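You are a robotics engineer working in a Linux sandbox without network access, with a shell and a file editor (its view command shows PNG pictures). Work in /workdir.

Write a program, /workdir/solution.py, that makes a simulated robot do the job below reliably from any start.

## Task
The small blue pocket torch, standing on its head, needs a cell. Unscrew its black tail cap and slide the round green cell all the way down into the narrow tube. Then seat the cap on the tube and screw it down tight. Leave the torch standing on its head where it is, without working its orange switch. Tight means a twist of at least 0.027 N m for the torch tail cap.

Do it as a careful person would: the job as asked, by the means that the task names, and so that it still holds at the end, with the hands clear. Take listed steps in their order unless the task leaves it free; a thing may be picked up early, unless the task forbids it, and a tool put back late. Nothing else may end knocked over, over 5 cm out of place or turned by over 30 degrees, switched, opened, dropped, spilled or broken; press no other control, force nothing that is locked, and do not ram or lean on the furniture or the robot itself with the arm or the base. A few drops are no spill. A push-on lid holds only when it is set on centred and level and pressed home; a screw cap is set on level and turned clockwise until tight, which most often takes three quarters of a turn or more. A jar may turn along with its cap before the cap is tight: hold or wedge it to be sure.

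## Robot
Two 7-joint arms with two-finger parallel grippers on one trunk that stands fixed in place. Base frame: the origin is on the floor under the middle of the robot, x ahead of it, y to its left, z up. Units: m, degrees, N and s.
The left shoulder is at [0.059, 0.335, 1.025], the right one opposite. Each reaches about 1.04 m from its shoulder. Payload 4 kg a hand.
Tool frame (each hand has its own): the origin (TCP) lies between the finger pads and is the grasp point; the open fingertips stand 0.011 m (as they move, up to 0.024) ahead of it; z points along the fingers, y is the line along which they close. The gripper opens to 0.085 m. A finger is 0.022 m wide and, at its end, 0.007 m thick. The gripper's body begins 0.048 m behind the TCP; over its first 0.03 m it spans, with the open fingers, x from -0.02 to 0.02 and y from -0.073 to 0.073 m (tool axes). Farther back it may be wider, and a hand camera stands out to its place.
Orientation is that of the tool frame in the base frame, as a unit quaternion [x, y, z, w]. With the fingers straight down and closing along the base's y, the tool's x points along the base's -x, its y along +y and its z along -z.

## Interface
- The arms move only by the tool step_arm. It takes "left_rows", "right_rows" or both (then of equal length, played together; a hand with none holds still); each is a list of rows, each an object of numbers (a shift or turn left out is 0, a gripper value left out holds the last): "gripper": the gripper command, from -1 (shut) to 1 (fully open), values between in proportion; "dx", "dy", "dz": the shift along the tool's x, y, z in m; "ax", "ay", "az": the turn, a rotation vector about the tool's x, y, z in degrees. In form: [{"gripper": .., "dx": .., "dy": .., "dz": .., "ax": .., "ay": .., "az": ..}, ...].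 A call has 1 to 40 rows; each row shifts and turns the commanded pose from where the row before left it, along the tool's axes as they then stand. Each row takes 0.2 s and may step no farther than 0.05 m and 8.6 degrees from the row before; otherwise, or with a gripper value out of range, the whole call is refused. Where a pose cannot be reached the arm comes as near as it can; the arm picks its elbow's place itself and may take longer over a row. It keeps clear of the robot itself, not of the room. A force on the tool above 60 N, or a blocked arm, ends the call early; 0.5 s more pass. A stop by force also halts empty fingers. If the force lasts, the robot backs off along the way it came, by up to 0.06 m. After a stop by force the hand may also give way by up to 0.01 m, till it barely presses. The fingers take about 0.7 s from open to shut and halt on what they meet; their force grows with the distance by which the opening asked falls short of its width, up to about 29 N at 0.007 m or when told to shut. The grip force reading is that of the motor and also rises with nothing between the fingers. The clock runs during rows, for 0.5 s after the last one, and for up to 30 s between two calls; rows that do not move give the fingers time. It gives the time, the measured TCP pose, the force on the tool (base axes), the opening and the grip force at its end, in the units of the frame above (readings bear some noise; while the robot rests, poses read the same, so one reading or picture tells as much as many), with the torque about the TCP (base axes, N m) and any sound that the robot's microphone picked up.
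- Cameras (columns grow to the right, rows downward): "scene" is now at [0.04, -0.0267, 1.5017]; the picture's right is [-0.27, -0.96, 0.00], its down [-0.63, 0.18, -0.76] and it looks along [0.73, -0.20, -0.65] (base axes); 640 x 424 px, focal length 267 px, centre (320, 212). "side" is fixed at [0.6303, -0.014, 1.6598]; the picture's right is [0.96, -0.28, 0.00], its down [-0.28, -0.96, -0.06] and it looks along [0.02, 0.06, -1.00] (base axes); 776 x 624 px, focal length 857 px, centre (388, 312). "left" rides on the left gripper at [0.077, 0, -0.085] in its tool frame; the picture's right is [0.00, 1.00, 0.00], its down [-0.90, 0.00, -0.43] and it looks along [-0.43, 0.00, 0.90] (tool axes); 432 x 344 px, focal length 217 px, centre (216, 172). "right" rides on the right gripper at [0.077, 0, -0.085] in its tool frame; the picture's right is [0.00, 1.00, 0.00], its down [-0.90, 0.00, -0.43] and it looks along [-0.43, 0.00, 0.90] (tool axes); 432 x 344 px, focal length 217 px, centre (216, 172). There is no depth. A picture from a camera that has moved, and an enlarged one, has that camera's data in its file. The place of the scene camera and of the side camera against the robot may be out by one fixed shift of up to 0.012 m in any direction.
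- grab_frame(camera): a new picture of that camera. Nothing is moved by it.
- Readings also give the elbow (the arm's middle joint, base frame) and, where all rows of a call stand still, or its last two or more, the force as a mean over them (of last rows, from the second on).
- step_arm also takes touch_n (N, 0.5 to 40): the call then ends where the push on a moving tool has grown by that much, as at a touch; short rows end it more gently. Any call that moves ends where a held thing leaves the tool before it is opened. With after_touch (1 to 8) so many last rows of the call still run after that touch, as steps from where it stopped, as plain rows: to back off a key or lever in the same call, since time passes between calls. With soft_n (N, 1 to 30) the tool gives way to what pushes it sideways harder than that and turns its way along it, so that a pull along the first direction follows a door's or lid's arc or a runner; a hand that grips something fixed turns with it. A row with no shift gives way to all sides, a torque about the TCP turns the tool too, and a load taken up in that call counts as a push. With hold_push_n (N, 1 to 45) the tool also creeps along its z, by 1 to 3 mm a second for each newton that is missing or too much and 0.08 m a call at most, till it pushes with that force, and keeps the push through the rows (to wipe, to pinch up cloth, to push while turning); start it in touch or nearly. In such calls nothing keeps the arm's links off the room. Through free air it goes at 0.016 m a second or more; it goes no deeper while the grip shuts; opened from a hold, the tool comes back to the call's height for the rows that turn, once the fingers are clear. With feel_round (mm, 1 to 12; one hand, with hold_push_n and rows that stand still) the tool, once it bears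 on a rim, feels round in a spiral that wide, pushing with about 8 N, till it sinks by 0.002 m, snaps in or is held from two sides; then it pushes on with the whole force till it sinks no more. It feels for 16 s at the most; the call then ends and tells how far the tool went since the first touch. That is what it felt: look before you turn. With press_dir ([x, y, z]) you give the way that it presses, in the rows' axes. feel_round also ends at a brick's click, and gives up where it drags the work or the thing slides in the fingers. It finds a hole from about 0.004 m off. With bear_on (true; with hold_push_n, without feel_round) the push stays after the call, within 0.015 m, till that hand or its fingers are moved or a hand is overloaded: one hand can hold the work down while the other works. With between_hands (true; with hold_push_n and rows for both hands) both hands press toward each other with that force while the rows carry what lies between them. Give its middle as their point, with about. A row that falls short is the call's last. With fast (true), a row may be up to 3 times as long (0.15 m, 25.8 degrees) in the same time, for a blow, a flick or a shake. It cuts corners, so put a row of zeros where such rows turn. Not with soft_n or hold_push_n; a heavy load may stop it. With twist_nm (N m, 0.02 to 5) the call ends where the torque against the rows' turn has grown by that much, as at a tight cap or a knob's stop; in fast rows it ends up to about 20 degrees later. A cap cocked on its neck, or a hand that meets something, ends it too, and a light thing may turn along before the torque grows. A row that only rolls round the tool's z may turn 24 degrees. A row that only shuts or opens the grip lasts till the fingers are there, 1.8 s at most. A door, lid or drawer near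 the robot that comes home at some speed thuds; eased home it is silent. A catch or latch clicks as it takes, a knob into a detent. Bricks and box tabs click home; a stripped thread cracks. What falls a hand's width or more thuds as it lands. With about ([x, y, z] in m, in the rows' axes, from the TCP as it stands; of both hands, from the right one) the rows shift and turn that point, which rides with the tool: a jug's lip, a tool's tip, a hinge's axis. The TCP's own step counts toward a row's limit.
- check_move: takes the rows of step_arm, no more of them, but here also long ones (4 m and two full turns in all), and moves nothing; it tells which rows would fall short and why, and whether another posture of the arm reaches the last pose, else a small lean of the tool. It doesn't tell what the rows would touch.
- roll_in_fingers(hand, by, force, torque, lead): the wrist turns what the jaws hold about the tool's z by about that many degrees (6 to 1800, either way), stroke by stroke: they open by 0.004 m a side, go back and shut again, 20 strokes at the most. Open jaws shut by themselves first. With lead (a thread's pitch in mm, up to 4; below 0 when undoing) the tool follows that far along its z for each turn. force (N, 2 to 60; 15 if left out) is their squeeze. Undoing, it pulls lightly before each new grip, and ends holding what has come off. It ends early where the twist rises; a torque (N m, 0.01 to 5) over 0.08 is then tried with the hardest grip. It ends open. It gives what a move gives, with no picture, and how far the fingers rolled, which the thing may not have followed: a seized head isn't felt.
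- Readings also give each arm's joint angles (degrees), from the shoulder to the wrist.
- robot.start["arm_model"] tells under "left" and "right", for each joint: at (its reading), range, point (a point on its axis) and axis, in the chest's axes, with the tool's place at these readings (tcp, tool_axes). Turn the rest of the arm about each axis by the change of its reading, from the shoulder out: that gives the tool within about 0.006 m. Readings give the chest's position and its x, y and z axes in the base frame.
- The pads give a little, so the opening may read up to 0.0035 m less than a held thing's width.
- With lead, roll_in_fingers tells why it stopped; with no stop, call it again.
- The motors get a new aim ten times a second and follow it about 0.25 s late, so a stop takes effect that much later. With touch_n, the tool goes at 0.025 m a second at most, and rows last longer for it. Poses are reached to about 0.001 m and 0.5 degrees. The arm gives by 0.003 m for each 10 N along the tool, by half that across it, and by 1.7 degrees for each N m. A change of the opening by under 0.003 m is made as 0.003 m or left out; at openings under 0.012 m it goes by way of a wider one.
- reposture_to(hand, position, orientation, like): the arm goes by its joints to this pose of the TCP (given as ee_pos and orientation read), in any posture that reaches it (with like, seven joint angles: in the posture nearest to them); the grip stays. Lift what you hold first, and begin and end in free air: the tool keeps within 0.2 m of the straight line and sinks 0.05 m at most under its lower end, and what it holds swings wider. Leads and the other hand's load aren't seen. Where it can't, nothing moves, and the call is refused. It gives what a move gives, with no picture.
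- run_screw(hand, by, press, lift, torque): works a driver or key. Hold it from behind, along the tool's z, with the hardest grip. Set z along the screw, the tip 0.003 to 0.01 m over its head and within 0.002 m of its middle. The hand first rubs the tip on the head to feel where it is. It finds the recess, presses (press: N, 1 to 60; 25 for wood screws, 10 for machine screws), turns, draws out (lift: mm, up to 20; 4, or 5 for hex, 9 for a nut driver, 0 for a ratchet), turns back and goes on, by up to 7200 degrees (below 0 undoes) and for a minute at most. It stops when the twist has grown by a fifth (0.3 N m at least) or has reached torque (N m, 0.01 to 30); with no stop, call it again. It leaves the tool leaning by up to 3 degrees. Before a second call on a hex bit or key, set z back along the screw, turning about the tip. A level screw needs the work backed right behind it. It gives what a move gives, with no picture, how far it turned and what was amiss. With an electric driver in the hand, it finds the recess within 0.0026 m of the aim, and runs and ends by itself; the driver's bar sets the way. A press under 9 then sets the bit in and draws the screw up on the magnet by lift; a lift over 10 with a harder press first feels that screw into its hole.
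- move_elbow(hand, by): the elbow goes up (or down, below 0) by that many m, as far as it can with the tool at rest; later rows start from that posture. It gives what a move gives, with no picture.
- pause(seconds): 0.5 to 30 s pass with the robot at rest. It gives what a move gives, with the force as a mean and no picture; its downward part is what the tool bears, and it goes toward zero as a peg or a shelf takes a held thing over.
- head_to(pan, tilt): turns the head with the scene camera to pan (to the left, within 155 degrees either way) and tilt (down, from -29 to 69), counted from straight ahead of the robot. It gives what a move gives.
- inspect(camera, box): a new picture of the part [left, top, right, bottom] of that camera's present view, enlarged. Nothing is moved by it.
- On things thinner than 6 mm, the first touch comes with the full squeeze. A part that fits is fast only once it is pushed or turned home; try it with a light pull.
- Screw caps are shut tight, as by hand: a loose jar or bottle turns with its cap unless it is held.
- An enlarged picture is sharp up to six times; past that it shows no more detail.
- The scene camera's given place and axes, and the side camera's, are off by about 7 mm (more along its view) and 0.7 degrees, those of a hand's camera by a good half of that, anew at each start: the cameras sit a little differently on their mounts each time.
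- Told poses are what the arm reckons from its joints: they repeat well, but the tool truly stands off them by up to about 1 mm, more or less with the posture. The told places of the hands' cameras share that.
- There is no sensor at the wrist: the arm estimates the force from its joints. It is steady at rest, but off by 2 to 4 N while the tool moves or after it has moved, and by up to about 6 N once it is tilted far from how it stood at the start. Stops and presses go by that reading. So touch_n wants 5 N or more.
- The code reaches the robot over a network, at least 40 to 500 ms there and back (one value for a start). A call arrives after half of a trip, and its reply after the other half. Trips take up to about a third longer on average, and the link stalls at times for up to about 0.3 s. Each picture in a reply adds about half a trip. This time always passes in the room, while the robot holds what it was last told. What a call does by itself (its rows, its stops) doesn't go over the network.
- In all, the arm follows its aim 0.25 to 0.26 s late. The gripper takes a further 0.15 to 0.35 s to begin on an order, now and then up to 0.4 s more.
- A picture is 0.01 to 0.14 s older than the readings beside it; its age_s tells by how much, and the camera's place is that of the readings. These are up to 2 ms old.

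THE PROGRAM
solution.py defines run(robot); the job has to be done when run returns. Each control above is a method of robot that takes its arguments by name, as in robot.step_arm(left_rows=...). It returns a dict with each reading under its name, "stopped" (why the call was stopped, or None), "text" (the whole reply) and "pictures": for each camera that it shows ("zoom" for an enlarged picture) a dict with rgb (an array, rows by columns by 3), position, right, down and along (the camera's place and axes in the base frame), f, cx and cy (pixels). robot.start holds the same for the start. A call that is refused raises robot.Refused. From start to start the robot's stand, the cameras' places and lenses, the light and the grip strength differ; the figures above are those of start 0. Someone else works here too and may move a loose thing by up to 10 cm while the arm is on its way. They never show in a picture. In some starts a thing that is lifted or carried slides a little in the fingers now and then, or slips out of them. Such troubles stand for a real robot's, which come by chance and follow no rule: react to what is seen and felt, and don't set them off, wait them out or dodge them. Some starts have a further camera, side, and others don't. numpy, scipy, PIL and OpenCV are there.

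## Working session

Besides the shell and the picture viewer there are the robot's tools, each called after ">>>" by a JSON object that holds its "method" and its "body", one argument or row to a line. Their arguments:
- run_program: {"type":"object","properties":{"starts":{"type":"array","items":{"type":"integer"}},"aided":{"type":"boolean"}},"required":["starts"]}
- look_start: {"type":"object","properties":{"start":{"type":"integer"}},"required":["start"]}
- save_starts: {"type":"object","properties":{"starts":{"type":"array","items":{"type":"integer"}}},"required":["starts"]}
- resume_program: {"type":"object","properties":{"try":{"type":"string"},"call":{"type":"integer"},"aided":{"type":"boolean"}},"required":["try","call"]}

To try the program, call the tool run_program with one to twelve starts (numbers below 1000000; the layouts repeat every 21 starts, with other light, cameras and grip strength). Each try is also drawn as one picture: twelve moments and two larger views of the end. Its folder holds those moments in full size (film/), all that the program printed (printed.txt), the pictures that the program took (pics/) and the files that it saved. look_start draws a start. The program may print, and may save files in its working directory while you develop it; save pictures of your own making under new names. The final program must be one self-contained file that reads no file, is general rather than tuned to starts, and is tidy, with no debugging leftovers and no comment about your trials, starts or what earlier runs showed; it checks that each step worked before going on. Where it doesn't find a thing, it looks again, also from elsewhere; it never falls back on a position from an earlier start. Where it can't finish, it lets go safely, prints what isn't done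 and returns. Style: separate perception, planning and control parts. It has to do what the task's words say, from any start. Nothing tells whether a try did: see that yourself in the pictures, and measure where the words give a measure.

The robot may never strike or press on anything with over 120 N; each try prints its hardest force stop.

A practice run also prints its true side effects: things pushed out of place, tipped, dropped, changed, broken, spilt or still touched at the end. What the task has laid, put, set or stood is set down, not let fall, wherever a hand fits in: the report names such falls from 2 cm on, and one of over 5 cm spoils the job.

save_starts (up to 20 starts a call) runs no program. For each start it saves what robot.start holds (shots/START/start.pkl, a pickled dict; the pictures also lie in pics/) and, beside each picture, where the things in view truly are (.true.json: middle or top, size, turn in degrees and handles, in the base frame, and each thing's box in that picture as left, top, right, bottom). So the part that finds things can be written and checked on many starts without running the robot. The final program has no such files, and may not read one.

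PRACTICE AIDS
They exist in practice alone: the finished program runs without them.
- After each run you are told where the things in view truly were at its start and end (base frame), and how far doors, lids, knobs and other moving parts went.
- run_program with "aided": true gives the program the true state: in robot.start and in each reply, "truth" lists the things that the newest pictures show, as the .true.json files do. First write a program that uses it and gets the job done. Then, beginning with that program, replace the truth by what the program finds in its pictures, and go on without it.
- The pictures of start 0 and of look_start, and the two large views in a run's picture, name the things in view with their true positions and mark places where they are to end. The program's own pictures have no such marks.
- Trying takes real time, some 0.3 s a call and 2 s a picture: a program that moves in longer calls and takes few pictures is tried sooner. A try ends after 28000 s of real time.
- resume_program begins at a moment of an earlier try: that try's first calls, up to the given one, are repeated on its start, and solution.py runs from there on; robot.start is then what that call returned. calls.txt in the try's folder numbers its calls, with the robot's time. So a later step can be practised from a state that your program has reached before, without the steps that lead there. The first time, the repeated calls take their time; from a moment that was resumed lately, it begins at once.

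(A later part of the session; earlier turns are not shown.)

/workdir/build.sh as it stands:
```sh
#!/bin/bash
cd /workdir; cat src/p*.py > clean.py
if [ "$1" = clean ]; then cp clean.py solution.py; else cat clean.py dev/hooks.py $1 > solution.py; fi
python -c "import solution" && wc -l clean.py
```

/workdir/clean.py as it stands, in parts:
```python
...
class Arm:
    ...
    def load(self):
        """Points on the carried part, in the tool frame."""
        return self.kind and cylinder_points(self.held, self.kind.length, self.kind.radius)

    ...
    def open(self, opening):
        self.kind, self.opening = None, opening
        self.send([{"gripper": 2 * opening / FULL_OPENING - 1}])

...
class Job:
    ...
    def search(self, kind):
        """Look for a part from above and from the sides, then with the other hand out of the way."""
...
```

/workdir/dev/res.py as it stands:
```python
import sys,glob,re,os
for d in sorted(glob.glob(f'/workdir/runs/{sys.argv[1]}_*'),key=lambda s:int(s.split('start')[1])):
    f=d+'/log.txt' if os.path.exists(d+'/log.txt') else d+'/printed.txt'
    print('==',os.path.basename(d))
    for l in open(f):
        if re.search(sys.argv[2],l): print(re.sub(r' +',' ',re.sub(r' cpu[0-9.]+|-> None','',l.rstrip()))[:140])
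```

>>> {"method": "run_program", "body": {
  "starts": [22,23,24,25,26,27,28,29,30,31],
  "aided": true
}}

```text
start 22: the program ran to its end; ended at 177 s after 171 calls; force stops 0; side effects: none; picture: runs/034_start22/film.png
truly, at the start (base frame, m): pocket torch middle [0.68, 0.1, 0.798], turned -90.0 degrees; rechargeable cell middle [0.66, -0.05, 0.767], turned 90.0 degrees; pocket torch tube top [0.68, 0.1, 0.79], turned -90.0 degrees; torch tail cap middle [0.68, 0.1, 0.844], turned -90.0 degrees; pocket torch switch middle [0.665, 0.1, 0.802], slid to -0.0 (shut 0.0, open 0.006)
truly, at the end (base frame, m): pocket torch middle [0.68, 0.1, 0.798], turned -88.0 degrees; rechargeable cell middle [0.68, 0.1, 0.815], turned 135.0 degrees; pocket torch tube top [0.68, 0.1, 0.79], turned -88.0 degrees; torch tail cap middle [0.68, 0.1, 0.844], turned -76.0 degrees; pocket torch switch middle [0.665, 0.099, 0.802], slid to -0.0 (shut 0.0, open 0.006); stylus middle [0.82, -0.301, 0.764], turned 75.0 degrees; torch reflector middle [0.911, -0.157, 0.777], turned -58.0 degrees; treble knob middle [0.849, 0.152, 0.771], turned to 50.0 degrees (shut -135.0, open 135.0); cell tester middle [0.91, 0.455, 0.776], turned -90.0 degrees; bass knob middle [0.854, 0.133, 0.771], turned to -0.0 degrees (shut -135.0, open 135.0); black lamp wire middle [0.939, -0.137, 0.782]; red clip jaw middle [0.93, -0.079, 0.767], turned to -0.0 degrees (shut 0.0, open 14.0); sponge middle [0.67, 0.7, 0.776]; yellow lamp wire middle [0.945, -0.147, 0.779]; red clip middle [0.929, -0.079, 0.764], turned 164.0 degrees; red lamp wire middle [0.948, -0.15, 0.781]
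truly, parts that move: pocket torch switch slides from 0 (shut) to 6 (open) mm: -0 at the start, -0 to -0 on the way, -0 at the end; treble knob turns from -135 (shut) to 135 (open) degrees: 50 at the start, 50 to 50 on the way, 50 at the end; bass knob turns from -135 (shut) to 135 (open) degrees: -0 at the start, -0 to -0 on the way, -0 at the end; volume knob turns from 0 (shut) to 270 (open) degrees: 70 at the start, 70 to 70 on the way, 70 at the end; red clip jaw turns from 0 (shut) to 14 (open) degrees: -0 at the start, -0 to -0 on the way, -0 at the end; small black clip jaw turns from 0 (shut) to 14 (open) degrees: -0 at the start, -0 to -0 on the way, -0 at the end
0 setbacks; The cell is in and the cap is tight.

start 23: the program ran to its end; ended at 235 s after 171 calls; force stops 0; side effects: none; picture: runs/034_start23/film.png
truly, at the start (base frame, m): pocket torch middle [0.73, 0.05, 0.798], turned -90.0 degrees; rechargeable cell middle [0.71, -0.1, 0.767], turned 90.0 degrees; pocket torch tube top [0.73, 0.05, 0.79], turned -90.0 degrees; torch tail cap middle [0.73, 0.05, 0.844], turned -90.0 degrees; pocket torch switch middle [0.715, 0.05, 0.802], slid to -0.0 (shut 0.0, open 0.006)
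truly, at the end (base frame, m): pocket torch middle [0.73, 0.05, 0.798], turned -89.0 degrees; rechargeable cell middle [0.73, 0.05, 0.815], turned 171.0 degrees; pocket torch tube top [0.73, 0.05, 0.79], turned -89.0 degrees; torch tail cap middle [0.73, 0.05, 0.844], turned -75.0 degrees; pocket torch switch middle [0.715, 0.049, 0.802], slid to -0.0 (shut 0.0, open 0.006); stylus middle [0.87, -0.351, 0.764], turned 75.0 degrees; torch reflector middle [0.961, -0.207, 0.777], turned -58.0 degrees; cell tester sliding contact middle [0.94, 0.445, 0.79], slid to 0.0 (shut 0.0, open 0.012); treble knob middle [0.899, 0.102, 0.771], turned to 50.0 degrees (shut -135.0, open 135.0); cell tester middle [0.96, 0.405, 0.776], turned -90.0 degrees; bass knob middle [0.904, 0.083, 0.771], turned to -0.0 degrees (shut -135.0, open 135.0); black lamp wire middle [0.989, -0.187, 0.782]; red clip jaw middle [0.98, -0.129, 0.767], turned to -0.0 degrees (shut 0.0, open 14.0); sponge middle [0.72, 0.65, 0.776]; yellow lamp wire middle [0.995, -0.197, 0.779]; red clip middle [0.979, -0.129, 0.764], turned 164.0 degrees
truly, parts that move: pocket torch switch slides from 0 (shut) to 6 (open) mm: -0 at the start, -0 to -0 on the way, -0 at the end; volume knob turns from 0 (shut) to 270 (open) degrees: 70 at the start, 70 to 70 on the way, 70 at the end; bass knob turns from -135 (shut) to 135 (open) degrees: -0 at the start, -0 to -0 on the way, -0 at the end; treble knob turns from -135 (shut) to 135 (open) degrees: 50 at the start, 50 to 50 on the way, 50 at the end; red clip jaw turns from 0 (shut) to 14 (open) degrees: -0 at the start, -0 to -0 on the way, -0 at the end; cell tester sliding contact slides from 0 (shut) to 12 (open) mm: 0 at the start, 0 to 0 on the way, 0 at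 the end; small black clip jaw turns from 0 (shut) to 14 (open) degrees: -0 at the start, -0 to -0 on the way, -0 at the end
0 setbacks; The cell is in and the cap is tight.

start 24: the program ran to its end; ended at 174 s after 165 calls; force stops 0; side effects: none; picture: runs/034_start24/film.png
truly, at the start (base frame, m): pocket torch middle [0.73, 0.1, 0.798], turned -90.0 degrees; rechargeable cell middle [0.71, -0.05, 0.767], turned 90.0 degrees; pocket torch tube top [0.73, 0.1, 0.79], turned -90.0 degrees; torch tail cap middle [0.73, 0.1, 0.844], turned -90.0 degrees
truly, at the end (base frame, m): pocket torch middle [0.73, 0.1, 0.798], turned -89.0 degrees; rechargeable cell middle [0.73, 0.101, 0.815], turned 151.0 degrees; pocket torch tube top [0.73, 0.1, 0.79], turned -89.0 degrees; torch tail cap middle [0.73, 0.1, 0.844], turned -76.0 degrees; pocket torch switch middle [0.715, 0.1, 0.802], slid to -0.0 (shut 0.0, open 0.006); stylus middle [0.87, -0.301, 0.764], turned 75.0 degrees; torch reflector middle [0.961, -0.157, 0.777], turned -58.0 degrees; treble knob middle [0.899, 0.152, 0.771], turned to 50.0 degrees (shut -135.0, open 135.0); cell tester middle [0.96, 0.455, 0.776], turned -90.0 degrees; bass knob middle [0.904, 0.133, 0.771], turned to -0.0 degrees (shut -135.0, open 135.0); black lamp wire middle [0.989, -0.137, 0.782]; sponge middle [0.72, 0.7, 0.776]; red clip jaw middle [0.98, -0.079, 0.767], turned to -0.0 degrees (shut 0.0, open 14.0); yellow lamp wire middle [0.995, -0.147, 0.779]; red lamp wire middle [0.998, -0.15, 0.781]; switch cap middle [0.988, -0.166, 0.761], turned -132.0 degrees
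truly, parts that move: pocket torch switch slides from 0 (shut) to 6 (open) mm: -0 at the start, -0 to -0 on the way, -0 at the end; bass knob turns from -135 (shut) to 135 (open) degrees: -0 at the start, -0 to -0 on the way, -0 at the end; treble knob turns from -135 (shut) to 135 (open) degrees: 50 at the start, 50 to 50 on the way, 50 at the end; volume knob turns from 0 (shut) to 270 (open) degrees: 70 at the start, 70 to 70 on the way, 70 at the end; red clip jaw turns from 0 (shut) to 14 (open) degrees: -0 at the start, -0 to -0 on the way, -0 at the end; small black clip jaw turns from 0 (shut) to 14 (open) degrees: -0 at the start, -0 to -0 on the way, -0 at the end
0 setbacks; The cell is in and the cap is tight.

start 25: the program ran to its end; ended at 219 s after 175 calls; force stops 0; side effects: none; picture: runs/034_start25/film.png
truly, at the start (base frame, m): pocket torch middle [0.68, 0.1, 0.798], turned -90.0 degrees; rechargeable cell middle [0.66, -0.05, 0.767], turned 90.0 degrees; pocket torch tube top [0.68, 0.1, 0.79], turned -90.0 degrees; torch tail cap middle [0.68, 0.1, 0.844], turned -90.0 degrees; pocket torch switch middle [0.665, 0.1, 0.802], slid to -0.0 (shut 0.0, open 0.006); stylus middle [0.82, -0.301, 0.764], turned 75.0 degrees
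truly, at the end (base frame, m): pocket torch middle [0.68, 0.1, 0.798], turned -77.0 degrees; rechargeable cell middle [0.679, 0.101, 0.815], turned 133.0 degrees; pocket torch tube top [0.68, 0.1, 0.79], turned -77.0 degrees; torch tail cap middle [0.68, 0.1, 0.844], turned -73.0 degrees; pocket torch switch middle [0.665, 0.096, 0.802], slid to -0.0 (shut 0.0, open 0.006); stylus middle [0.82, -0.301, 0.764], turned 75.0 degrees; torch reflector middle [0.911, -0.157, 0.777], turned -58.0 degrees; cell tester sliding contact middle [0.89, 0.495, 0.79], slid to 0.0 (shut 0.0, open 0.012); treble knob middle [0.849, 0.152, 0.771], turned to 50.0 degrees (shut -135.0, open 135.0); cell tester middle [0.91, 0.455, 0.776], turned -90.0 degrees; bass knob middle [0.854, 0.133, 0.771], turned to -0.0 degrees (shut -135.0, open 135.0); black lamp wire middle [0.939, -0.137, 0.782]; sponge middle [0.67, 0.7, 0.776]; red clip jaw middle [0.93, -0.079, 0.767], turned to -0.0 degrees (shut 0.0, open 14.0); yellow lamp wire middle [0.945, -0.147, 0.779]; red clip middle [0.929, -0.079, 0.764], turned 164.0 degrees
truly, parts that move: pocket torch switch slides from 0 (shut) to 6 (open) mm: -0 at the start, -0 to -0 on the way, -0 at the end; bass knob turns from -135 (shut) to 135 (open) degrees: -0 at the start, -0 to -0 on the way, -0 at the end; volume knob turns from 0 (shut) to 270 (open) degrees: 70 at the start, 70 to 70 on the way, 70 at the end; treble knob turns from -135 (shut) to 135 (open) degrees: 50 at the start, 50 to 50 on the way, 50 at the end; red clip jaw turns from 0 (shut) to 14 (open) degrees: -0 at the start, -0 to -0 on the way, -0 at the end; cell tester sliding contact slides from 0 (shut) to 12 (open) mm: 0 at the start, 0 to 0 on the way, 0 at the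 end; small black clip jaw turns from 0 (shut) to 14 (open) degrees: -0 at the start, -0 to -0 on the way, -0 at the end
0 setbacks; The cell is in and the cap is tight.

start 26: the program ran to its end; ended at 221 s after 182 calls; force stops 0; side effects: none; picture: runs/034_start26/film.png
truly, at the start (base frame, m): pocket torch middle [0.73, 0.05, 0.798], turned -90.0 degrees; rechargeable cell middle [0.71, -0.1, 0.767], turned 90.0 degrees; pocket torch tube top [0.73, 0.05, 0.79], turned -90.0 degrees; torch tail cap middle [0.73, 0.05, 0.844], turned -90.0 degrees; pocket torch switch middle [0.715, 0.05, 0.802], slid to -0.0 (shut 0.0, open 0.006)
truly, at the end (base frame, m): pocket torch middle [0.729, 0.05, 0.798], turned -89.0 degrees; rechargeable cell middle [0.729, 0.05, 0.815], turned 179.0 degrees; pocket torch tube top [0.729, 0.05, 0.79], turned -89.0 degrees; torch tail cap middle [0.729, 0.05, 0.844], turned -77.0 degrees; pocket torch switch middle [0.714, 0.05, 0.802], slid to -0.0 (shut 0.0, open 0.006); stylus middle [0.87, -0.351, 0.764], turned 75.0 degrees; torch reflector middle [0.961, -0.207, 0.777], turned -58.0 degrees; cell tester sliding contact middle [0.94, 0.445, 0.79], slid to 0.0 (shut 0.0, open 0.012); treble knob middle [0.899, 0.102, 0.771], turned to 50.0 degrees (shut -135.0, open 135.0); cell tester middle [0.96, 0.405, 0.776], turned -90.0 degrees; bass knob middle [0.904, 0.083, 0.771], turned to -0.0 degrees (shut -135.0, open 135.0); black lamp wire middle [0.989, -0.187, 0.782]; sponge middle [0.72, 0.65, 0.776]; red clip jaw middle [0.98, -0.129, 0.767], turned to -0.0 degrees (shut 0.0, open 14.0); yellow lamp wire middle [0.995, -0.197, 0.779]; red clip middle [0.979, -0.129, 0.764], turned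 164.0 degrees
truly, parts that move: pocket torch switch slides from 0 (shut) to 6 (open) mm: -0 at the start, -0 to -0 on the way, -0 at the end; bass knob turns from -135 (shut) to 135 (open) degrees: -0 at the start, -0 to -0 on the way, -0 at the end; volume knob turns from 0 (shut) to 270 (open) degrees: 70 at the start, 70 to 70 on the way, 70 at the end; treble knob turns from -135 (shut) to 135 (open) degrees: 50 at the start, 50 to 50 on the way, 50 at the end; red clip jaw turns from 0 (shut) to 14 (open) degrees: -0 at the start, -0 to -0 on the way, -0 at the end; cell tester sliding contact slides from 0 (shut) to 12 (open) mm: 0 at the start, 0 to 0 on the way, 0 at the end; small black clip jaw turns from 0 (shut) to 14 (open) degrees: -0 at the start, -0 to -0 on the way, -0 at the end
0 setbacks; The cell is in and the cap is tight.

start 27: the program ran to its end; ended at 207 s after 181 calls; force stops 0; side effects: none; picture: runs/034_start27/film.png
truly, at the start (base frame, m): pocket torch middle [0.73, 0.1, 0.798], turned -90.0 degrees; rechargeable cell middle [0.71, -0.05, 0.767], turned 90.0 degrees; pocket torch tube top [0.73, 0.1, 0.79], turned -90.0 degrees; torch tail cap middle [0.73, 0.1, 0.844], turned -90.0 degrees; pocket torch switch middle [0.715, 0.1, 0.802], slid to -0.0 (shut 0.0, open 0.006)
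truly, at the end (base frame, m): pocket torch middle [0.73, 0.099, 0.798], turned -90.0 degrees; rechargeable cell middle [0.73, 0.1, 0.815], turned 122.0 degrees; pocket torch tube top [0.73, 0.099, 0.79], turned -90.0 degrees; torch tail cap middle [0.73, 0.099, 0.844], turned -75.0 degrees; pocket torch switch middle [0.715, 0.099, 0.802], slid to -0.0 (shut 0.0, open 0.006); stylus middle [0.87, -0.301, 0.764], turned 75.0 degrees; torch reflector middle [0.961, -0.157, 0.777], turned -58.0 degrees; cell tester sliding contact middle [0.94, 0.495, 0.79], slid to 0.0 (shut 0.0, open 0.012); treble knob middle [0.899, 0.152, 0.771], turned to 50.0 degrees (shut -135.0, open 135.0); cell tester middle [0.96, 0.455, 0.776], turned -90.0 degrees; bass knob middle [0.904, 0.133, 0.771], turned to -0.0 degrees (shut -135.0, open 135.0); black lamp wire middle [0.989, -0.137, 0.782]; sponge middle [0.72, 0.7, 0.776]; red clip jaw middle [0.98, -0.079, 0.767], turned to -0.0 degrees (shut 0.0, open 14.0); yellow lamp wire middle [0.995, -0.147, 0.779]; red clip middle [0.979, -0.079, 0.764], turned 164.0 degrees
truly, parts that move: pocket torch switch slides from 0 (shut) to 6 (open) mm: -0 at the start, -0 to -0 on the way, -0 at the end; bass knob turns from -135 (shut) to 135 (open) degrees: -0 at the start, -0 to -0 on the way, -0 at the end; treble knob turns from -135 (shut) to 135 (open) degrees: 50 at the start, 50 to 50 on the way, 50 at the end; volume knob turns from 0 (shut) to 270 (open) degrees: 70 at the start, 70 to 70 on the way, 70 at the end; red clip jaw turns from 0 (shut) to 14 (open) degrees: -0 at the start, -0 to -0 on the way, -0 at the end; cell tester sliding contact slides from 0 (shut) to 12 (open) mm: 0 at the start, 0 to 0 on the way, 0 at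 the end; small black clip jaw turns from 0 (shut) to 14 (open) degrees: -0 at the start, -0 to -0 on the way, -0 at the end
1 setbacks; The cell is in and the cap is tight.

start 28: the program ran to its end; ended at 184 s after 169 calls; force stops 0; side effects: none; picture: runs/034_start28/film.png
truly, at the start (base frame, m): pocket torch middle [0.68, 0.1, 0.798], turned -90.0 degrees; rechargeable cell middle [0.66, -0.05, 0.767], turned 90.0 degrees; pocket torch tube top [0.68, 0.1, 0.79], turned -90.0 degrees; torch tail cap middle [0.68, 0.1, 0.844], turned -90.0 degrees; pocket torch switch middle [0.665, 0.1, 0.802], slid to -0.0 (shut 0.0, open 0.006); stylus middle [0.82, -0.3, 0.764], turned 75.0 degrees
truly, at the end (base frame, m): pocket torch middle [0.68, 0.1, 0.798], turned -89.0 degrees; rechargeable cell middle [0.68, 0.1, 0.815], turned -163.0 degrees; pocket torch tube top [0.68, 0.1, 0.79], turned -89.0 degrees; torch tail cap middle [0.68, 0.1, 0.844], turned -73.0 degrees; pocket torch switch middle [0.665, 0.1, 0.802], slid to -0.0 (shut 0.0, open 0.006); stylus middle [0.82, -0.3, 0.764], turned 75.0 degrees; torch reflector middle [0.911, -0.157, 0.777], turned -58.0 degrees; treble knob middle [0.849, 0.152, 0.771], turned to 50.0 degrees (shut -135.0, open 135.0); cell tester middle [0.91, 0.455, 0.776], turned -90.0 degrees; bass knob middle [0.854, 0.133, 0.771], turned to -0.0 degrees (shut -135.0, open 135.0); black lamp wire middle [0.939, -0.137, 0.782]; sponge middle [0.67, 0.7, 0.776]; red clip jaw middle [0.93, -0.078, 0.767], turned to -0.0 degrees (shut 0.0, open 14.0); yellow lamp wire middle [0.945, -0.147, 0.779]; red clip middle [0.929, -0.079, 0.764], turned 164.0 degrees; red lamp wire middle [0.948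, -0.15, 0.781]
truly, parts that move: pocket torch switch slides from 0 (shut) to 6 (open) mm: -0 at the start, -0 to -0 on the way, -0 at the end; volume knob turns from 0 (shut) to 270 (open) degrees: 70 at the start, 70 to 70 on the way, 70 at the end; bass knob turns from -135 (shut) to 135 (open) degrees: -0 at the start, -0 to -0 on the way, -0 at the end; treble knob turns from -135 (shut) to 135 (open) degrees: 50 at the start, 50 to 50 on the way, 50 at the end; red clip jaw turns from 0 (shut) to 14 (open) degrees: -0 at the start, -0 to -0 on the way, -0 at the end; small black clip jaw turns from 0 (shut) to 14 (open) degrees: -0 at the start, -0 to -0 on the way, -0 at the end
0 setbacks; The cell is in and the cap is tight.

start 29: the program ran to its end; ended at 234 s after 173 calls; force stops 0; side effects: none; picture: runs/034_start29/film.png
truly, at the start (base frame, m): pocket torch middle [0.73, 0.05, 0.798], turned -90.0 degrees; rechargeable cell middle [0.71, -0.1, 0.767], turned 90.0 degrees; pocket torch tube top [0.73, 0.05, 0.79], turned -90.0 degrees; torch tail cap middle [0.73, 0.05, 0.844], turned -90.0 degrees; pocket torch switch middle [0.715, 0.05, 0.802], slid to -0.0 (shut 0.0, open 0.006)
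truly, at the end (base frame, m): pocket torch middle [0.73, 0.05, 0.798], turned -88.0 degrees; rechargeable cell middle [0.73, 0.05, 0.815], turned 146.0 degrees; pocket torch tube top [0.73, 0.05, 0.79], turned -88.0 degrees; torch tail cap middle [0.73, 0.05, 0.844], turned -75.0 degrees; pocket torch switch middle [0.715, 0.049, 0.802], slid to -0.0 (shut 0.0, open 0.006); stylus middle [0.87, -0.35, 0.764], turned 75.0 degrees; torch reflector middle [0.961, -0.207, 0.777], turned -58.0 degrees; cell tester sliding contact middle [0.94, 0.445, 0.79], slid to 0.0 (shut 0.0, open 0.012); treble knob middle [0.899, 0.102, 0.771], turned to 50.0 degrees (shut -135.0, open 135.0); cell tester middle [0.96, 0.405, 0.776], turned -90.0 degrees; bass knob middle [0.904, 0.083, 0.771], turned to -0.0 degrees (shut -135.0, open 135.0); black lamp wire middle [0.989, -0.187, 0.782]; sponge middle [0.72, 0.65, 0.776]; red clip jaw middle [0.98, -0.128, 0.767], turned to -0.0 degrees (shut 0.0, open 14.0); yellow lamp wire middle [0.995, -0.197, 0.779]; red clip middle [0.979, -0.129, 0.764], turned 164.0 degrees
truly, parts that move: pocket torch switch slides from 0 (shut) to 6 (open) mm: -0 at the start, -0 to -0 on the way, -0 at the end; volume knob turns from 0 (shut) to 270 (open) degrees: 70 at the start, 70 to 70 on the way, 70 at the end; bass knob turns from -135 (shut) to 135 (open) degrees: -0 at the start, -0 to -0 on the way, -0 at the end; treble knob turns from -135 (shut) to 135 (open) degrees: 50 at the start, 50 to 50 on the way, 50 at the end; red clip jaw turns from 0 (shut) to 14 (open) degrees: -0 at the start, -0 to -0 on the way, -0 at the end; cell tester sliding contact slides from 0 (shut) to 12 (open) mm: 0 at the start, 0 to 0 on the way, 0 at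 the end; small black clip jaw turns from 0 (shut) to 14 (open) degrees: -0 at the start, -0 to -0 on the way, -0 at the end
1 setbacks; The cell is in and the cap is tight.

start 30: the program ran to its end; ended at 304 s after 207 calls; force stops 0; side effects: none; picture: runs/034_start30/film.png
truly, at the start (base frame, m): pocket torch middle [0.73, 0.1, 0.798], turned -90.0 degrees; rechargeable cell middle [0.71, -0.05, 0.767], turned 90.0 degrees; pocket torch tube top [0.73, 0.1, 0.79], turned -90.0 degrees; torch tail cap middle [0.73, 0.1, 0.844], turned -90.0 degrees; pocket torch switch middle [0.715, 0.1, 0.802], slid to -0.0 (shut 0.0, open 0.006)
truly, at the end (base frame, m): pocket torch middle [0.73, 0.1, 0.798], turned -89.0 degrees; rechargeable cell middle [0.73, 0.1, 0.815], turned -173.0 degrees; pocket torch tube top [0.73, 0.1, 0.79], turned -89.0 degrees; torch tail cap middle [0.73, 0.1, 0.844], turned -73.0 degrees; pocket torch switch middle [0.715, 0.099, 0.802], slid to -0.0 (shut 0.0, open 0.006); stylus middle [0.87, -0.3, 0.764], turned 75.0 degrees; torch reflector middle [0.961, -0.157, 0.777], turned -58.0 degrees; treble knob middle [0.899, 0.152, 0.771], turned to 50.0 degrees (shut -135.0, open 135.0); cell tester middle [0.96, 0.455, 0.776], turned -90.0 degrees; bass knob middle [0.904, 0.133, 0.771], turned to -0.0 degrees (shut -135.0, open 135.0); black lamp wire middle [0.989, -0.137, 0.782]; sponge middle [0.72, 0.7, 0.776]; red clip jaw middle [0.98, -0.078, 0.767], turned to -0.0 degrees (shut 0.0, open 14.0); yellow lamp wire middle [0.995, -0.147, 0.779]; red lamp wire middle [0.998, -0.15, 0.781]; volume knob middle [0.908, 0.114, 0.771], turned to 70.0 degrees (shut 0.0, open 270.0)
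truly, parts that move: pocket torch switch slides from 0 (shut) to 6 (open) mm: -0 at the start, -0 to -0 on the way, -0 at the end; volume knob turns from 0 (shut) to 270 (open) degrees: 70 at the start, 70 to 70 on the way, 70 at the end; bass knob turns from -135 (shut) to 135 (open) degrees: -0 at the start, -0 to -0 on the way, -0 at the end; treble knob turns from -135 (shut) to 135 (open) degrees: 50 at the start, 50 to 50 on the way, 50 at the end; red clip jaw turns from 0 (shut) to 14 (open) degrees: -0 at the start, -0 to -0 on the way, -0 at the end; small black clip jaw turns from 0 (shut) to 14 (open) degrees: -0 at the start, -0 to -0 on the way, -0 at the end
2 setbacks; The cell is in and the cap is tight.

start 31: the program ran to its end; ended at 237 s after 169 calls; force stops 0; side effects: none; picture: runs/034_start31/film.png
truly, at the start (base frame, m): pocket torch middle [0.68, 0.1, 0.798], turned -90.0 degrees; rechargeable cell middle [0.66, -0.05, 0.767], turned 90.0 degrees; pocket torch tube top [0.68, 0.1, 0.79], turned -90.0 degrees; torch tail cap middle [0.68, 0.1, 0.844], turned -90.0 degrees; pocket torch switch middle [0.665, 0.1, 0.802], slid to -0.0 (shut 0.0, open 0.006); stylus middle [0.82, -0.301, 0.764], turned 75.0 degrees; treble knob middle [0.849, 0.152, 0.771], turned to 50.0 degrees (shut -135.0, open 135.0); bass knob middle [0.854, 0.133, 0.771], turned to -0.0 degrees (shut -135.0, open 135.0); volume knob middle [0.858, 0.114, 0.771], turned to 70.0 degrees (shut 0.0, open 270.0)
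truly, at the end (base frame, m): pocket torch middle [0.68, 0.1, 0.798], turned -89.0 degrees; rechargeable cell middle [0.68, 0.101, 0.815], turned 142.0 degrees; pocket torch tube top [0.68, 0.1, 0.79], turned -89.0 degrees; torch tail cap middle [0.68, 0.1, 0.844], turned -75.0 degrees; pocket torch switch middle [0.665, 0.099, 0.802], slid to -0.0 (shut 0.0, open 0.006); stylus middle [0.82, -0.301, 0.764], turned 75.0 degrees; torch reflector middle [0.911, -0.157, 0.777], turned -58.0 degrees; cell tester sliding contact middle [0.89, 0.495, 0.79], slid to 0.0 (shut 0.0, open 0.012); treble knob middle [0.849, 0.152, 0.771], turned to 50.0 degrees (shut -135.0, open 135.0); cell tester middle [0.91, 0.455, 0.776], turned -90.0 degrees; bass knob middle [0.854, 0.133, 0.771], turned to -0.0 degrees (shut -135.0, open 135.0); black lamp wire middle [0.939, -0.137, 0.782]; sponge middle [0.67, 0.7, 0.776]; red clip jaw middle [0.93, -0.079, 0.767], turned to -0.0 degrees (shut 0.0, open 14.0); yellow lamp wire middle [0.945, -0.147, 0.779]; red clip middle [0.929, -0.079, 0.764], turned 164.0 degrees
truly, parts that move: pocket torch switch slides from 0 (shut) to 6 (open) mm: -0 at the start, -0 to -0 on the way, -0 at the end; treble knob turns from -135 (shut) to 135 (open) degrees: 50 at the start, 50 to 50 on the way, 50 at the end; bass knob turns from -135 (shut) to 135 (open) degrees: -0 at the start, -0 to -0 on the way, -0 at the end; volume knob turns from 0 (shut) to 270 (open) degrees: 70 at the start, 70 to 70 on the way, 70 at the end; red clip jaw turns from 0 (shut) to 14 (open) degrees: -0 at the start, -0 to -0 on the way, -0 at the end; cell tester sliding contact slides from 0 (shut) to 12 (open) mm: 0 at the start, 0 to 0 on the way, 0 at the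 end; small black clip jaw turns from 0 (shut) to 14 (open) degrees: -0 at the start, -0 to -0 on the way, -0 at the end
0 setbacks; The cell is in and the cap is tight.
```

```bash
cd /workdir/dev; python res.py 034 '^Setback' | grep -B1 Setback | cut -c1-100; cat > seat.py <<'E'
import re,glob,pickle,numpy as np
for d in sorted(glob.glob('/workdir/runs/0[23][0-9]_*')):
    if int(d.split('/')[-1][:3])<28: continue
    L=open(d+'/log.txt').read().split('\n')
    for i,l in enumerate(L):
        m=re.match(r'\s+lean \[([^\]]+)\].* v(\d+)',l)
        if not m: continue
        n=int(m[2]); left=float(re.search(r'-> ([\d.e-]+)',L[i+1])[1]) if 'feel_to' in L[i+1] and 'EXC' not in L[i+1] else -1
        c=next((x for x in L[i+1:i+4] if 'see_cap' in x),''); off=re.search(r'off \[([^\]]+)\]',c)
        a,b=(pickle.load(open(f'{d}/v{k:03d}.pkl','rb')) for k in (n,n+2))
        y=[x['truth']['pocket torch']['yaw'] for x in (a,b)]
        dl=(b['arms']['left'][0][0]-a['arms']['left'][0][0])*1000
        print(d.split('/')[-1].replace('_start','/'),'lean',' '.join(m[1].split()[:2]),'left %.1f'%(left*1000),'cap',off and ' '.join(off[1].split()),'dyaw %.0f'%(y[1]-y[0]),'dL',dl.round(1)[:2])
E
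python seat.py
```

```text
== 034_start27
Setback: the cell slipped out of the fingers.
--
== 034_start29
Setback: the cell lay otherwise than was thought.
== 034_start30
Setback: the cell wasn't where it had been.
Setback: the cell slipped out of the fingers.
028/11 lean 0.3 0.1 left 0.0 cap 0.1 -0.1 9.8 dyaw 0 dL [-0.  0.]
028/12 lean 0.4 -0.3 left 0.0 cap 0.3 -0.7 9.5 dyaw 3 dL [-0. -0.]
028/13 lean -0.3 -0.1 left 0.0 cap 0.2 -0.5 9.5 dyaw 0 dL [ 0. -0.]
028/9 lean 0.4 -0.8 left 0.0 cap 0. 0. 9.8 dyaw 0 dL [-0.  -0.2]
029/14 lean 1.2 -0.2 left 2.2 cap 1.2 -0.6 9.9 dyaw 11 dL [0.8 0.2]
029/15 lean 0.5 0.6 left 0.0 cap 0.1 -0.3 9.5 dyaw 0 dL [-0.  0.]
029/16 lean 1.2 0.5 left 0.0 cap 0. 0. 9.8 dyaw 0 dL [ 0.  -0.1]
029/17 lean 0.5 -0.5 left 0.0 cap 0.2 -0.5 9.6 dyaw 0 dL [ 0.  -0.1]
029/18 lean 0.6 0.1 left 0.0 cap 0.1 -0.2 9.7 dyaw 0 dL [-0. -0.]
029/19 lean -0.5 -0.1 left 1.5 cap 0.1 -0.2 9.9 dyaw 1 dL [0. 0.]
029/20 lean -1.1 0.3 left 0.0 cap -0.1 0.3 10. dyaw 1 dL [0.1 0. ]
029/21 lean 0.5 -0.9 left 0.0 cap 0.2 -0.6 9.5 dyaw 0 dL [-0.1  0.1]
030/0 lean 0.9 0.5 left 0.0 cap 0.3 -0.2 9.8 dyaw 0 dL [-0.  -0.1]
030/1 lean -1.1 0.2 left 0.0 cap 0.1 -0.5 9.4 dyaw 0 dL [0. 0.]
030/2 lean -0.3 0.2 left 0.0 cap 0.2 0.1 9.8 dyaw 0 dL [-0.  0.]
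030/5 lean -0.3 1.5 left 0.0 cap 0.2 -0.3 9.4 dyaw 1 dL [0. 0.]
031/3 lean -0.2 -1.5 left 0.0 cap 0.1 -0.7 9.5 dyaw 1 dL [ 0.  -0.1]
031/4 lean 0.1 1. left 1.5 cap 0. -0.2 9.5 dyaw 1 dL [-0.1 -0. ]
031/7 lean 0.1 -0.7 left 0.0 cap 0.2 -1.3 9.3 dyaw 2 dL [ 0.  -0.1]
032/10 lean 0.1 -0.1 left 0.0 cap 0.1 -0.7 9.4 dyaw 0 dL [0. 0.]
032/8 lean 0.1 -0.5 left 0.0 cap -0. 0. 9.9 dyaw 0 dL [ 0. -0.]
033/17 lean -0.1 1.2 left 0.0 cap -0.1 0.2 9.7 dyaw 2 dL [0.1 0. ]
033/6 lean 0.3 -0.9 left 0.0 cap 0.4 -1. 9.2 dyaw 0 dL [ 0.1 -0. ]
034/22 lean 0.4 0.7 left 0.0 cap -0.1 -0.2 9.7 dyaw 0 dL [-0.  -0.1]
034/23 lean -0.2 -0. left 0.0 cap 0.2 -0.2 9.8 dyaw 0 dL [0. 0.]
034/24 lean -0.7 0.9 left 1.5 cap 0.4 0.3 9.8 dyaw 0 dL [ 0.3 -0. ]
034/25 lean -0.2 1. left 0.0 cap 0.2 -0.8 10. dyaw 13 dL [-0.1 -0.1]
034/26 lean -0.1 -0.3 left 0.0 cap 0.1 -0.3 9.6 dyaw 0 dL [ 0.1 -0. ]
034/27 lean 0.2 0.6 left 0.0 cap -0. 0.4 10.1 dyaw 0 dL [-0.  0.]
034/28 lean 0.1 -0.5 left 1.2 cap 0.1 -0.6 9.8 dyaw 0 dL [-0.1 -0.3]
034/29 lean -0.3 0.7 left 0.0 cap -0. 0.3 9.9 dyaw 0 dL [ 0. -0.]
034/30 lean 0.2 -0.2 left 0.0 cap 0.3 -0.9 9.2 dyaw 0 dL [0.  0.1]
034/31 lean -0.1 0.8 left 0.0 cap -0. -0.1 9.8 dyaw 0 dL [ 0.1 -0.1]
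```

```bash
cd /workdir/dev; grep -A7 "lean \[" ../runs/034_start25/log.txt | sed -E 's/ cpu[0-9.]+//; s/ +/ /g' | cut -c1-150; python - <<'E'
import pickle
for run,ns in (('034_start25',range(24,32)),('030_start5',range(32,39))):
  for n in ns:
    d=pickle.load(open(f'/workdir/runs/{run}/v{n:03d}.pkl','rb')); t=d['truth']
    print(run[-7:],n,[(v['centre'],v.get('yaw'),v.get('tilt')) for k,v in t.items() if k in('pocket torch','torch tail cap','rechargeable cell')], round(d['arms']['left'][1],4))
E
grep "turn undone" ../runs/034_start25/log.txt | tail -5 | cut -c1-120
```

```text
 lean [-0.2 1. 0. ] [-0.2 1. 3.5] q0.59 v30
 130.1 feel_to(F[678.2 95.1 864.4] [74.7 74.3 30. ] 5) -> 0 v30
 132.7 see_cap() -> [679.9 99.1 845.5] ax(y-56 t0.7) q0.78 off [ 0.2 -0.8 10. ] T [680. 99. 846.] y-74.0 t1 v32
 134.5 register(v33 [679.8 99.9 845.4] ax(y0 t0.0)) -> v33 q0.79 d[-0.5 1.1 0.1] off[ 0.1 0.6 -1. ] v33
 137.4 feel_to(F[678.4 94.8 865.4] [75. 75. 30.]) -> 0 v33
 137.4 reach_cap(False [0. 0. 2.]) -> None Stroke(pitch=30, low=0, high=75) v33
 172.9 turn undone 60 ph -3.0/0.11 area 0.3 w 0.0252 tq -0.03 0.1 T -76.0 cap -14.0 v35
 174.6 turn undone 51 ph 7.1/0.09 area 0.3 w 0.0252 tq 0.01 0.11 T -76.0 cap -23.0 v37
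start25 24 [([0.68, 0.1, 0.798], -89.0, 0), ([0.68, 0.101, 0.864], -7.0, 91), ([0.668, 0.03, 0.768], -76.0, 0)] 0.024
start25 25 [([0.68, 0.1, 0.798], -89.0, 0), ([0.68, 0.101, 0.815], -140.0, 90), ([0.668, 0.03, 0.768], -76.0, 0)] 0.024
start25 26 [([0.68, 0.1, 0.798], -89.0, 0), ([0.68, 0.101, 0.815], -140.0, 90), ([0.668, 0.03, 0.768], -76.0, 0)] 0.024
start25 27 [([0.68, 0.1, 0.798], -89.0, 0), ([0.68, 0.101, 0.815], -143.0, 90), ([0.668, 0.03, 0.768], -76.0, 0)] 0.024
start25 28 [([0.68, 0.1, 0.798], -89.0, 0), ([0.68, 0.101, 0.815], -140.0, 90), ([0.674, 0.075, 0.856], -74.0, 2)] 0.024
start25 29 [([0.68, 0.1, 0.798], -89.0, 0), ([0.68, 0.101, 0.815], -141.0, 90), ([0.674, 0.075, 0.856], -74.0, 2)] 0.024
start25 30 [([0.68, 0.1, 0.798], -89.0, 0), ([0.68, 0.101, 0.815], -142.0, 90), ([0.674, 0.075, 0.856], -74.0, 2)] 0.024
start25 31 [([0.68, 0.1, 0.798], -76.0, 1), ([0.679, 0.101, 0.815], 124.0, 90), ([0.68, 0.099, 0.846], -74.0, 1)] 0.024
_start5 32 [([0.73, 0.05, 0.798], -89.0, 1), ([0.73, 0.051, 0.815], -86.0, 90), ([0.724, 0.026, 0.856], -74.0, 0)] 0.024
_start5 33 [([0.73, 0.05, 0.798], -89.0, 1), ([0.73, 0.051, 0.815], -86.0, 90), ([0.724, 0.026, 0.856], -74.0, 0)] 0.024
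_start5 34 [([0.73, 0.05, 0.798], -88.0, 1), ([0.73, 0.052, 0.815], -93.0, 90), ([0.73, 0.051, 0.846], -74.0, 1)] 0.024
_start5 35 [([0.73, 0.05, 0.798], -88.0, 1), ([0.73, 0.052, 0.815], -93.0, 90), ([0.73, 0.051, 0.846], -74.0, 1)] 0.024
_start5 36 [([0.73, 0.05, 0.798], -88.0, 1), ([0.73, 0.052, 0.815], -93.0, 90), ([0.73, 0.051, 0.846], -74.0, 1)] 0.024
_start5 37 [([0.73, 0.05, 0.798], -83.0, 0), ([0.73, 0.051, 0.815], 131.0, 90), ([0.73, 0.05, 0.845], -13.0, 0)] 0.024
_start5 38 [([0.73, 0.05, 0.798], -83.0, 0), ([0.73, 0.051, 0.815], 131.0, 90), ([0.73, 0.05, 0.845], -13.0, 0)] 0.024
 184.8   turn undone -6 ph 7.6/0.07 area 0.5 w 0.0248 tq 0.05 -0.12 T -76.0 cap -72.0 v49
 186.5   turn undone -15 ph 5.7/0.03 area 0.7 w 0.0248 tq 0.03 -0.35 T -77.0 cap -73.0 v51
 193.4   turn undone -15 ph -4.4/0.15 area 0.5 w 0.0248 tq -0.13 -0.19 T -76.0 cap -72.0 v53
 195.6   turn undone -24 ph -4.4/0.12 area 0.1 w 0.0252 tq 0.1 -0.36 T -77.0 cap -73.0 v55
 197.3   turn undone -34 ph -5.3/0.11 area 0.3 w 0.0252 tq 0.02 -0.33 T -77.0 cap -73.0 v57
```

```bash
cd /workdir; ./build.sh clean; cp solution.py dev/candidate_035.py; grep -n -i -E "truth|pickle|open\(['\"]|debug|start [0-9]|trial|DEV" solution.py; awk 'length>110' solution.py | wc -l; grep -n "print(" solution.py
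```

```text
1621 clean.py
0
1605:        print(f"Setback: {trouble}.")
1621:    print(f"Not done: {', '.join(missed)}." if missed else "The cell is in and the cap is tight.")
```

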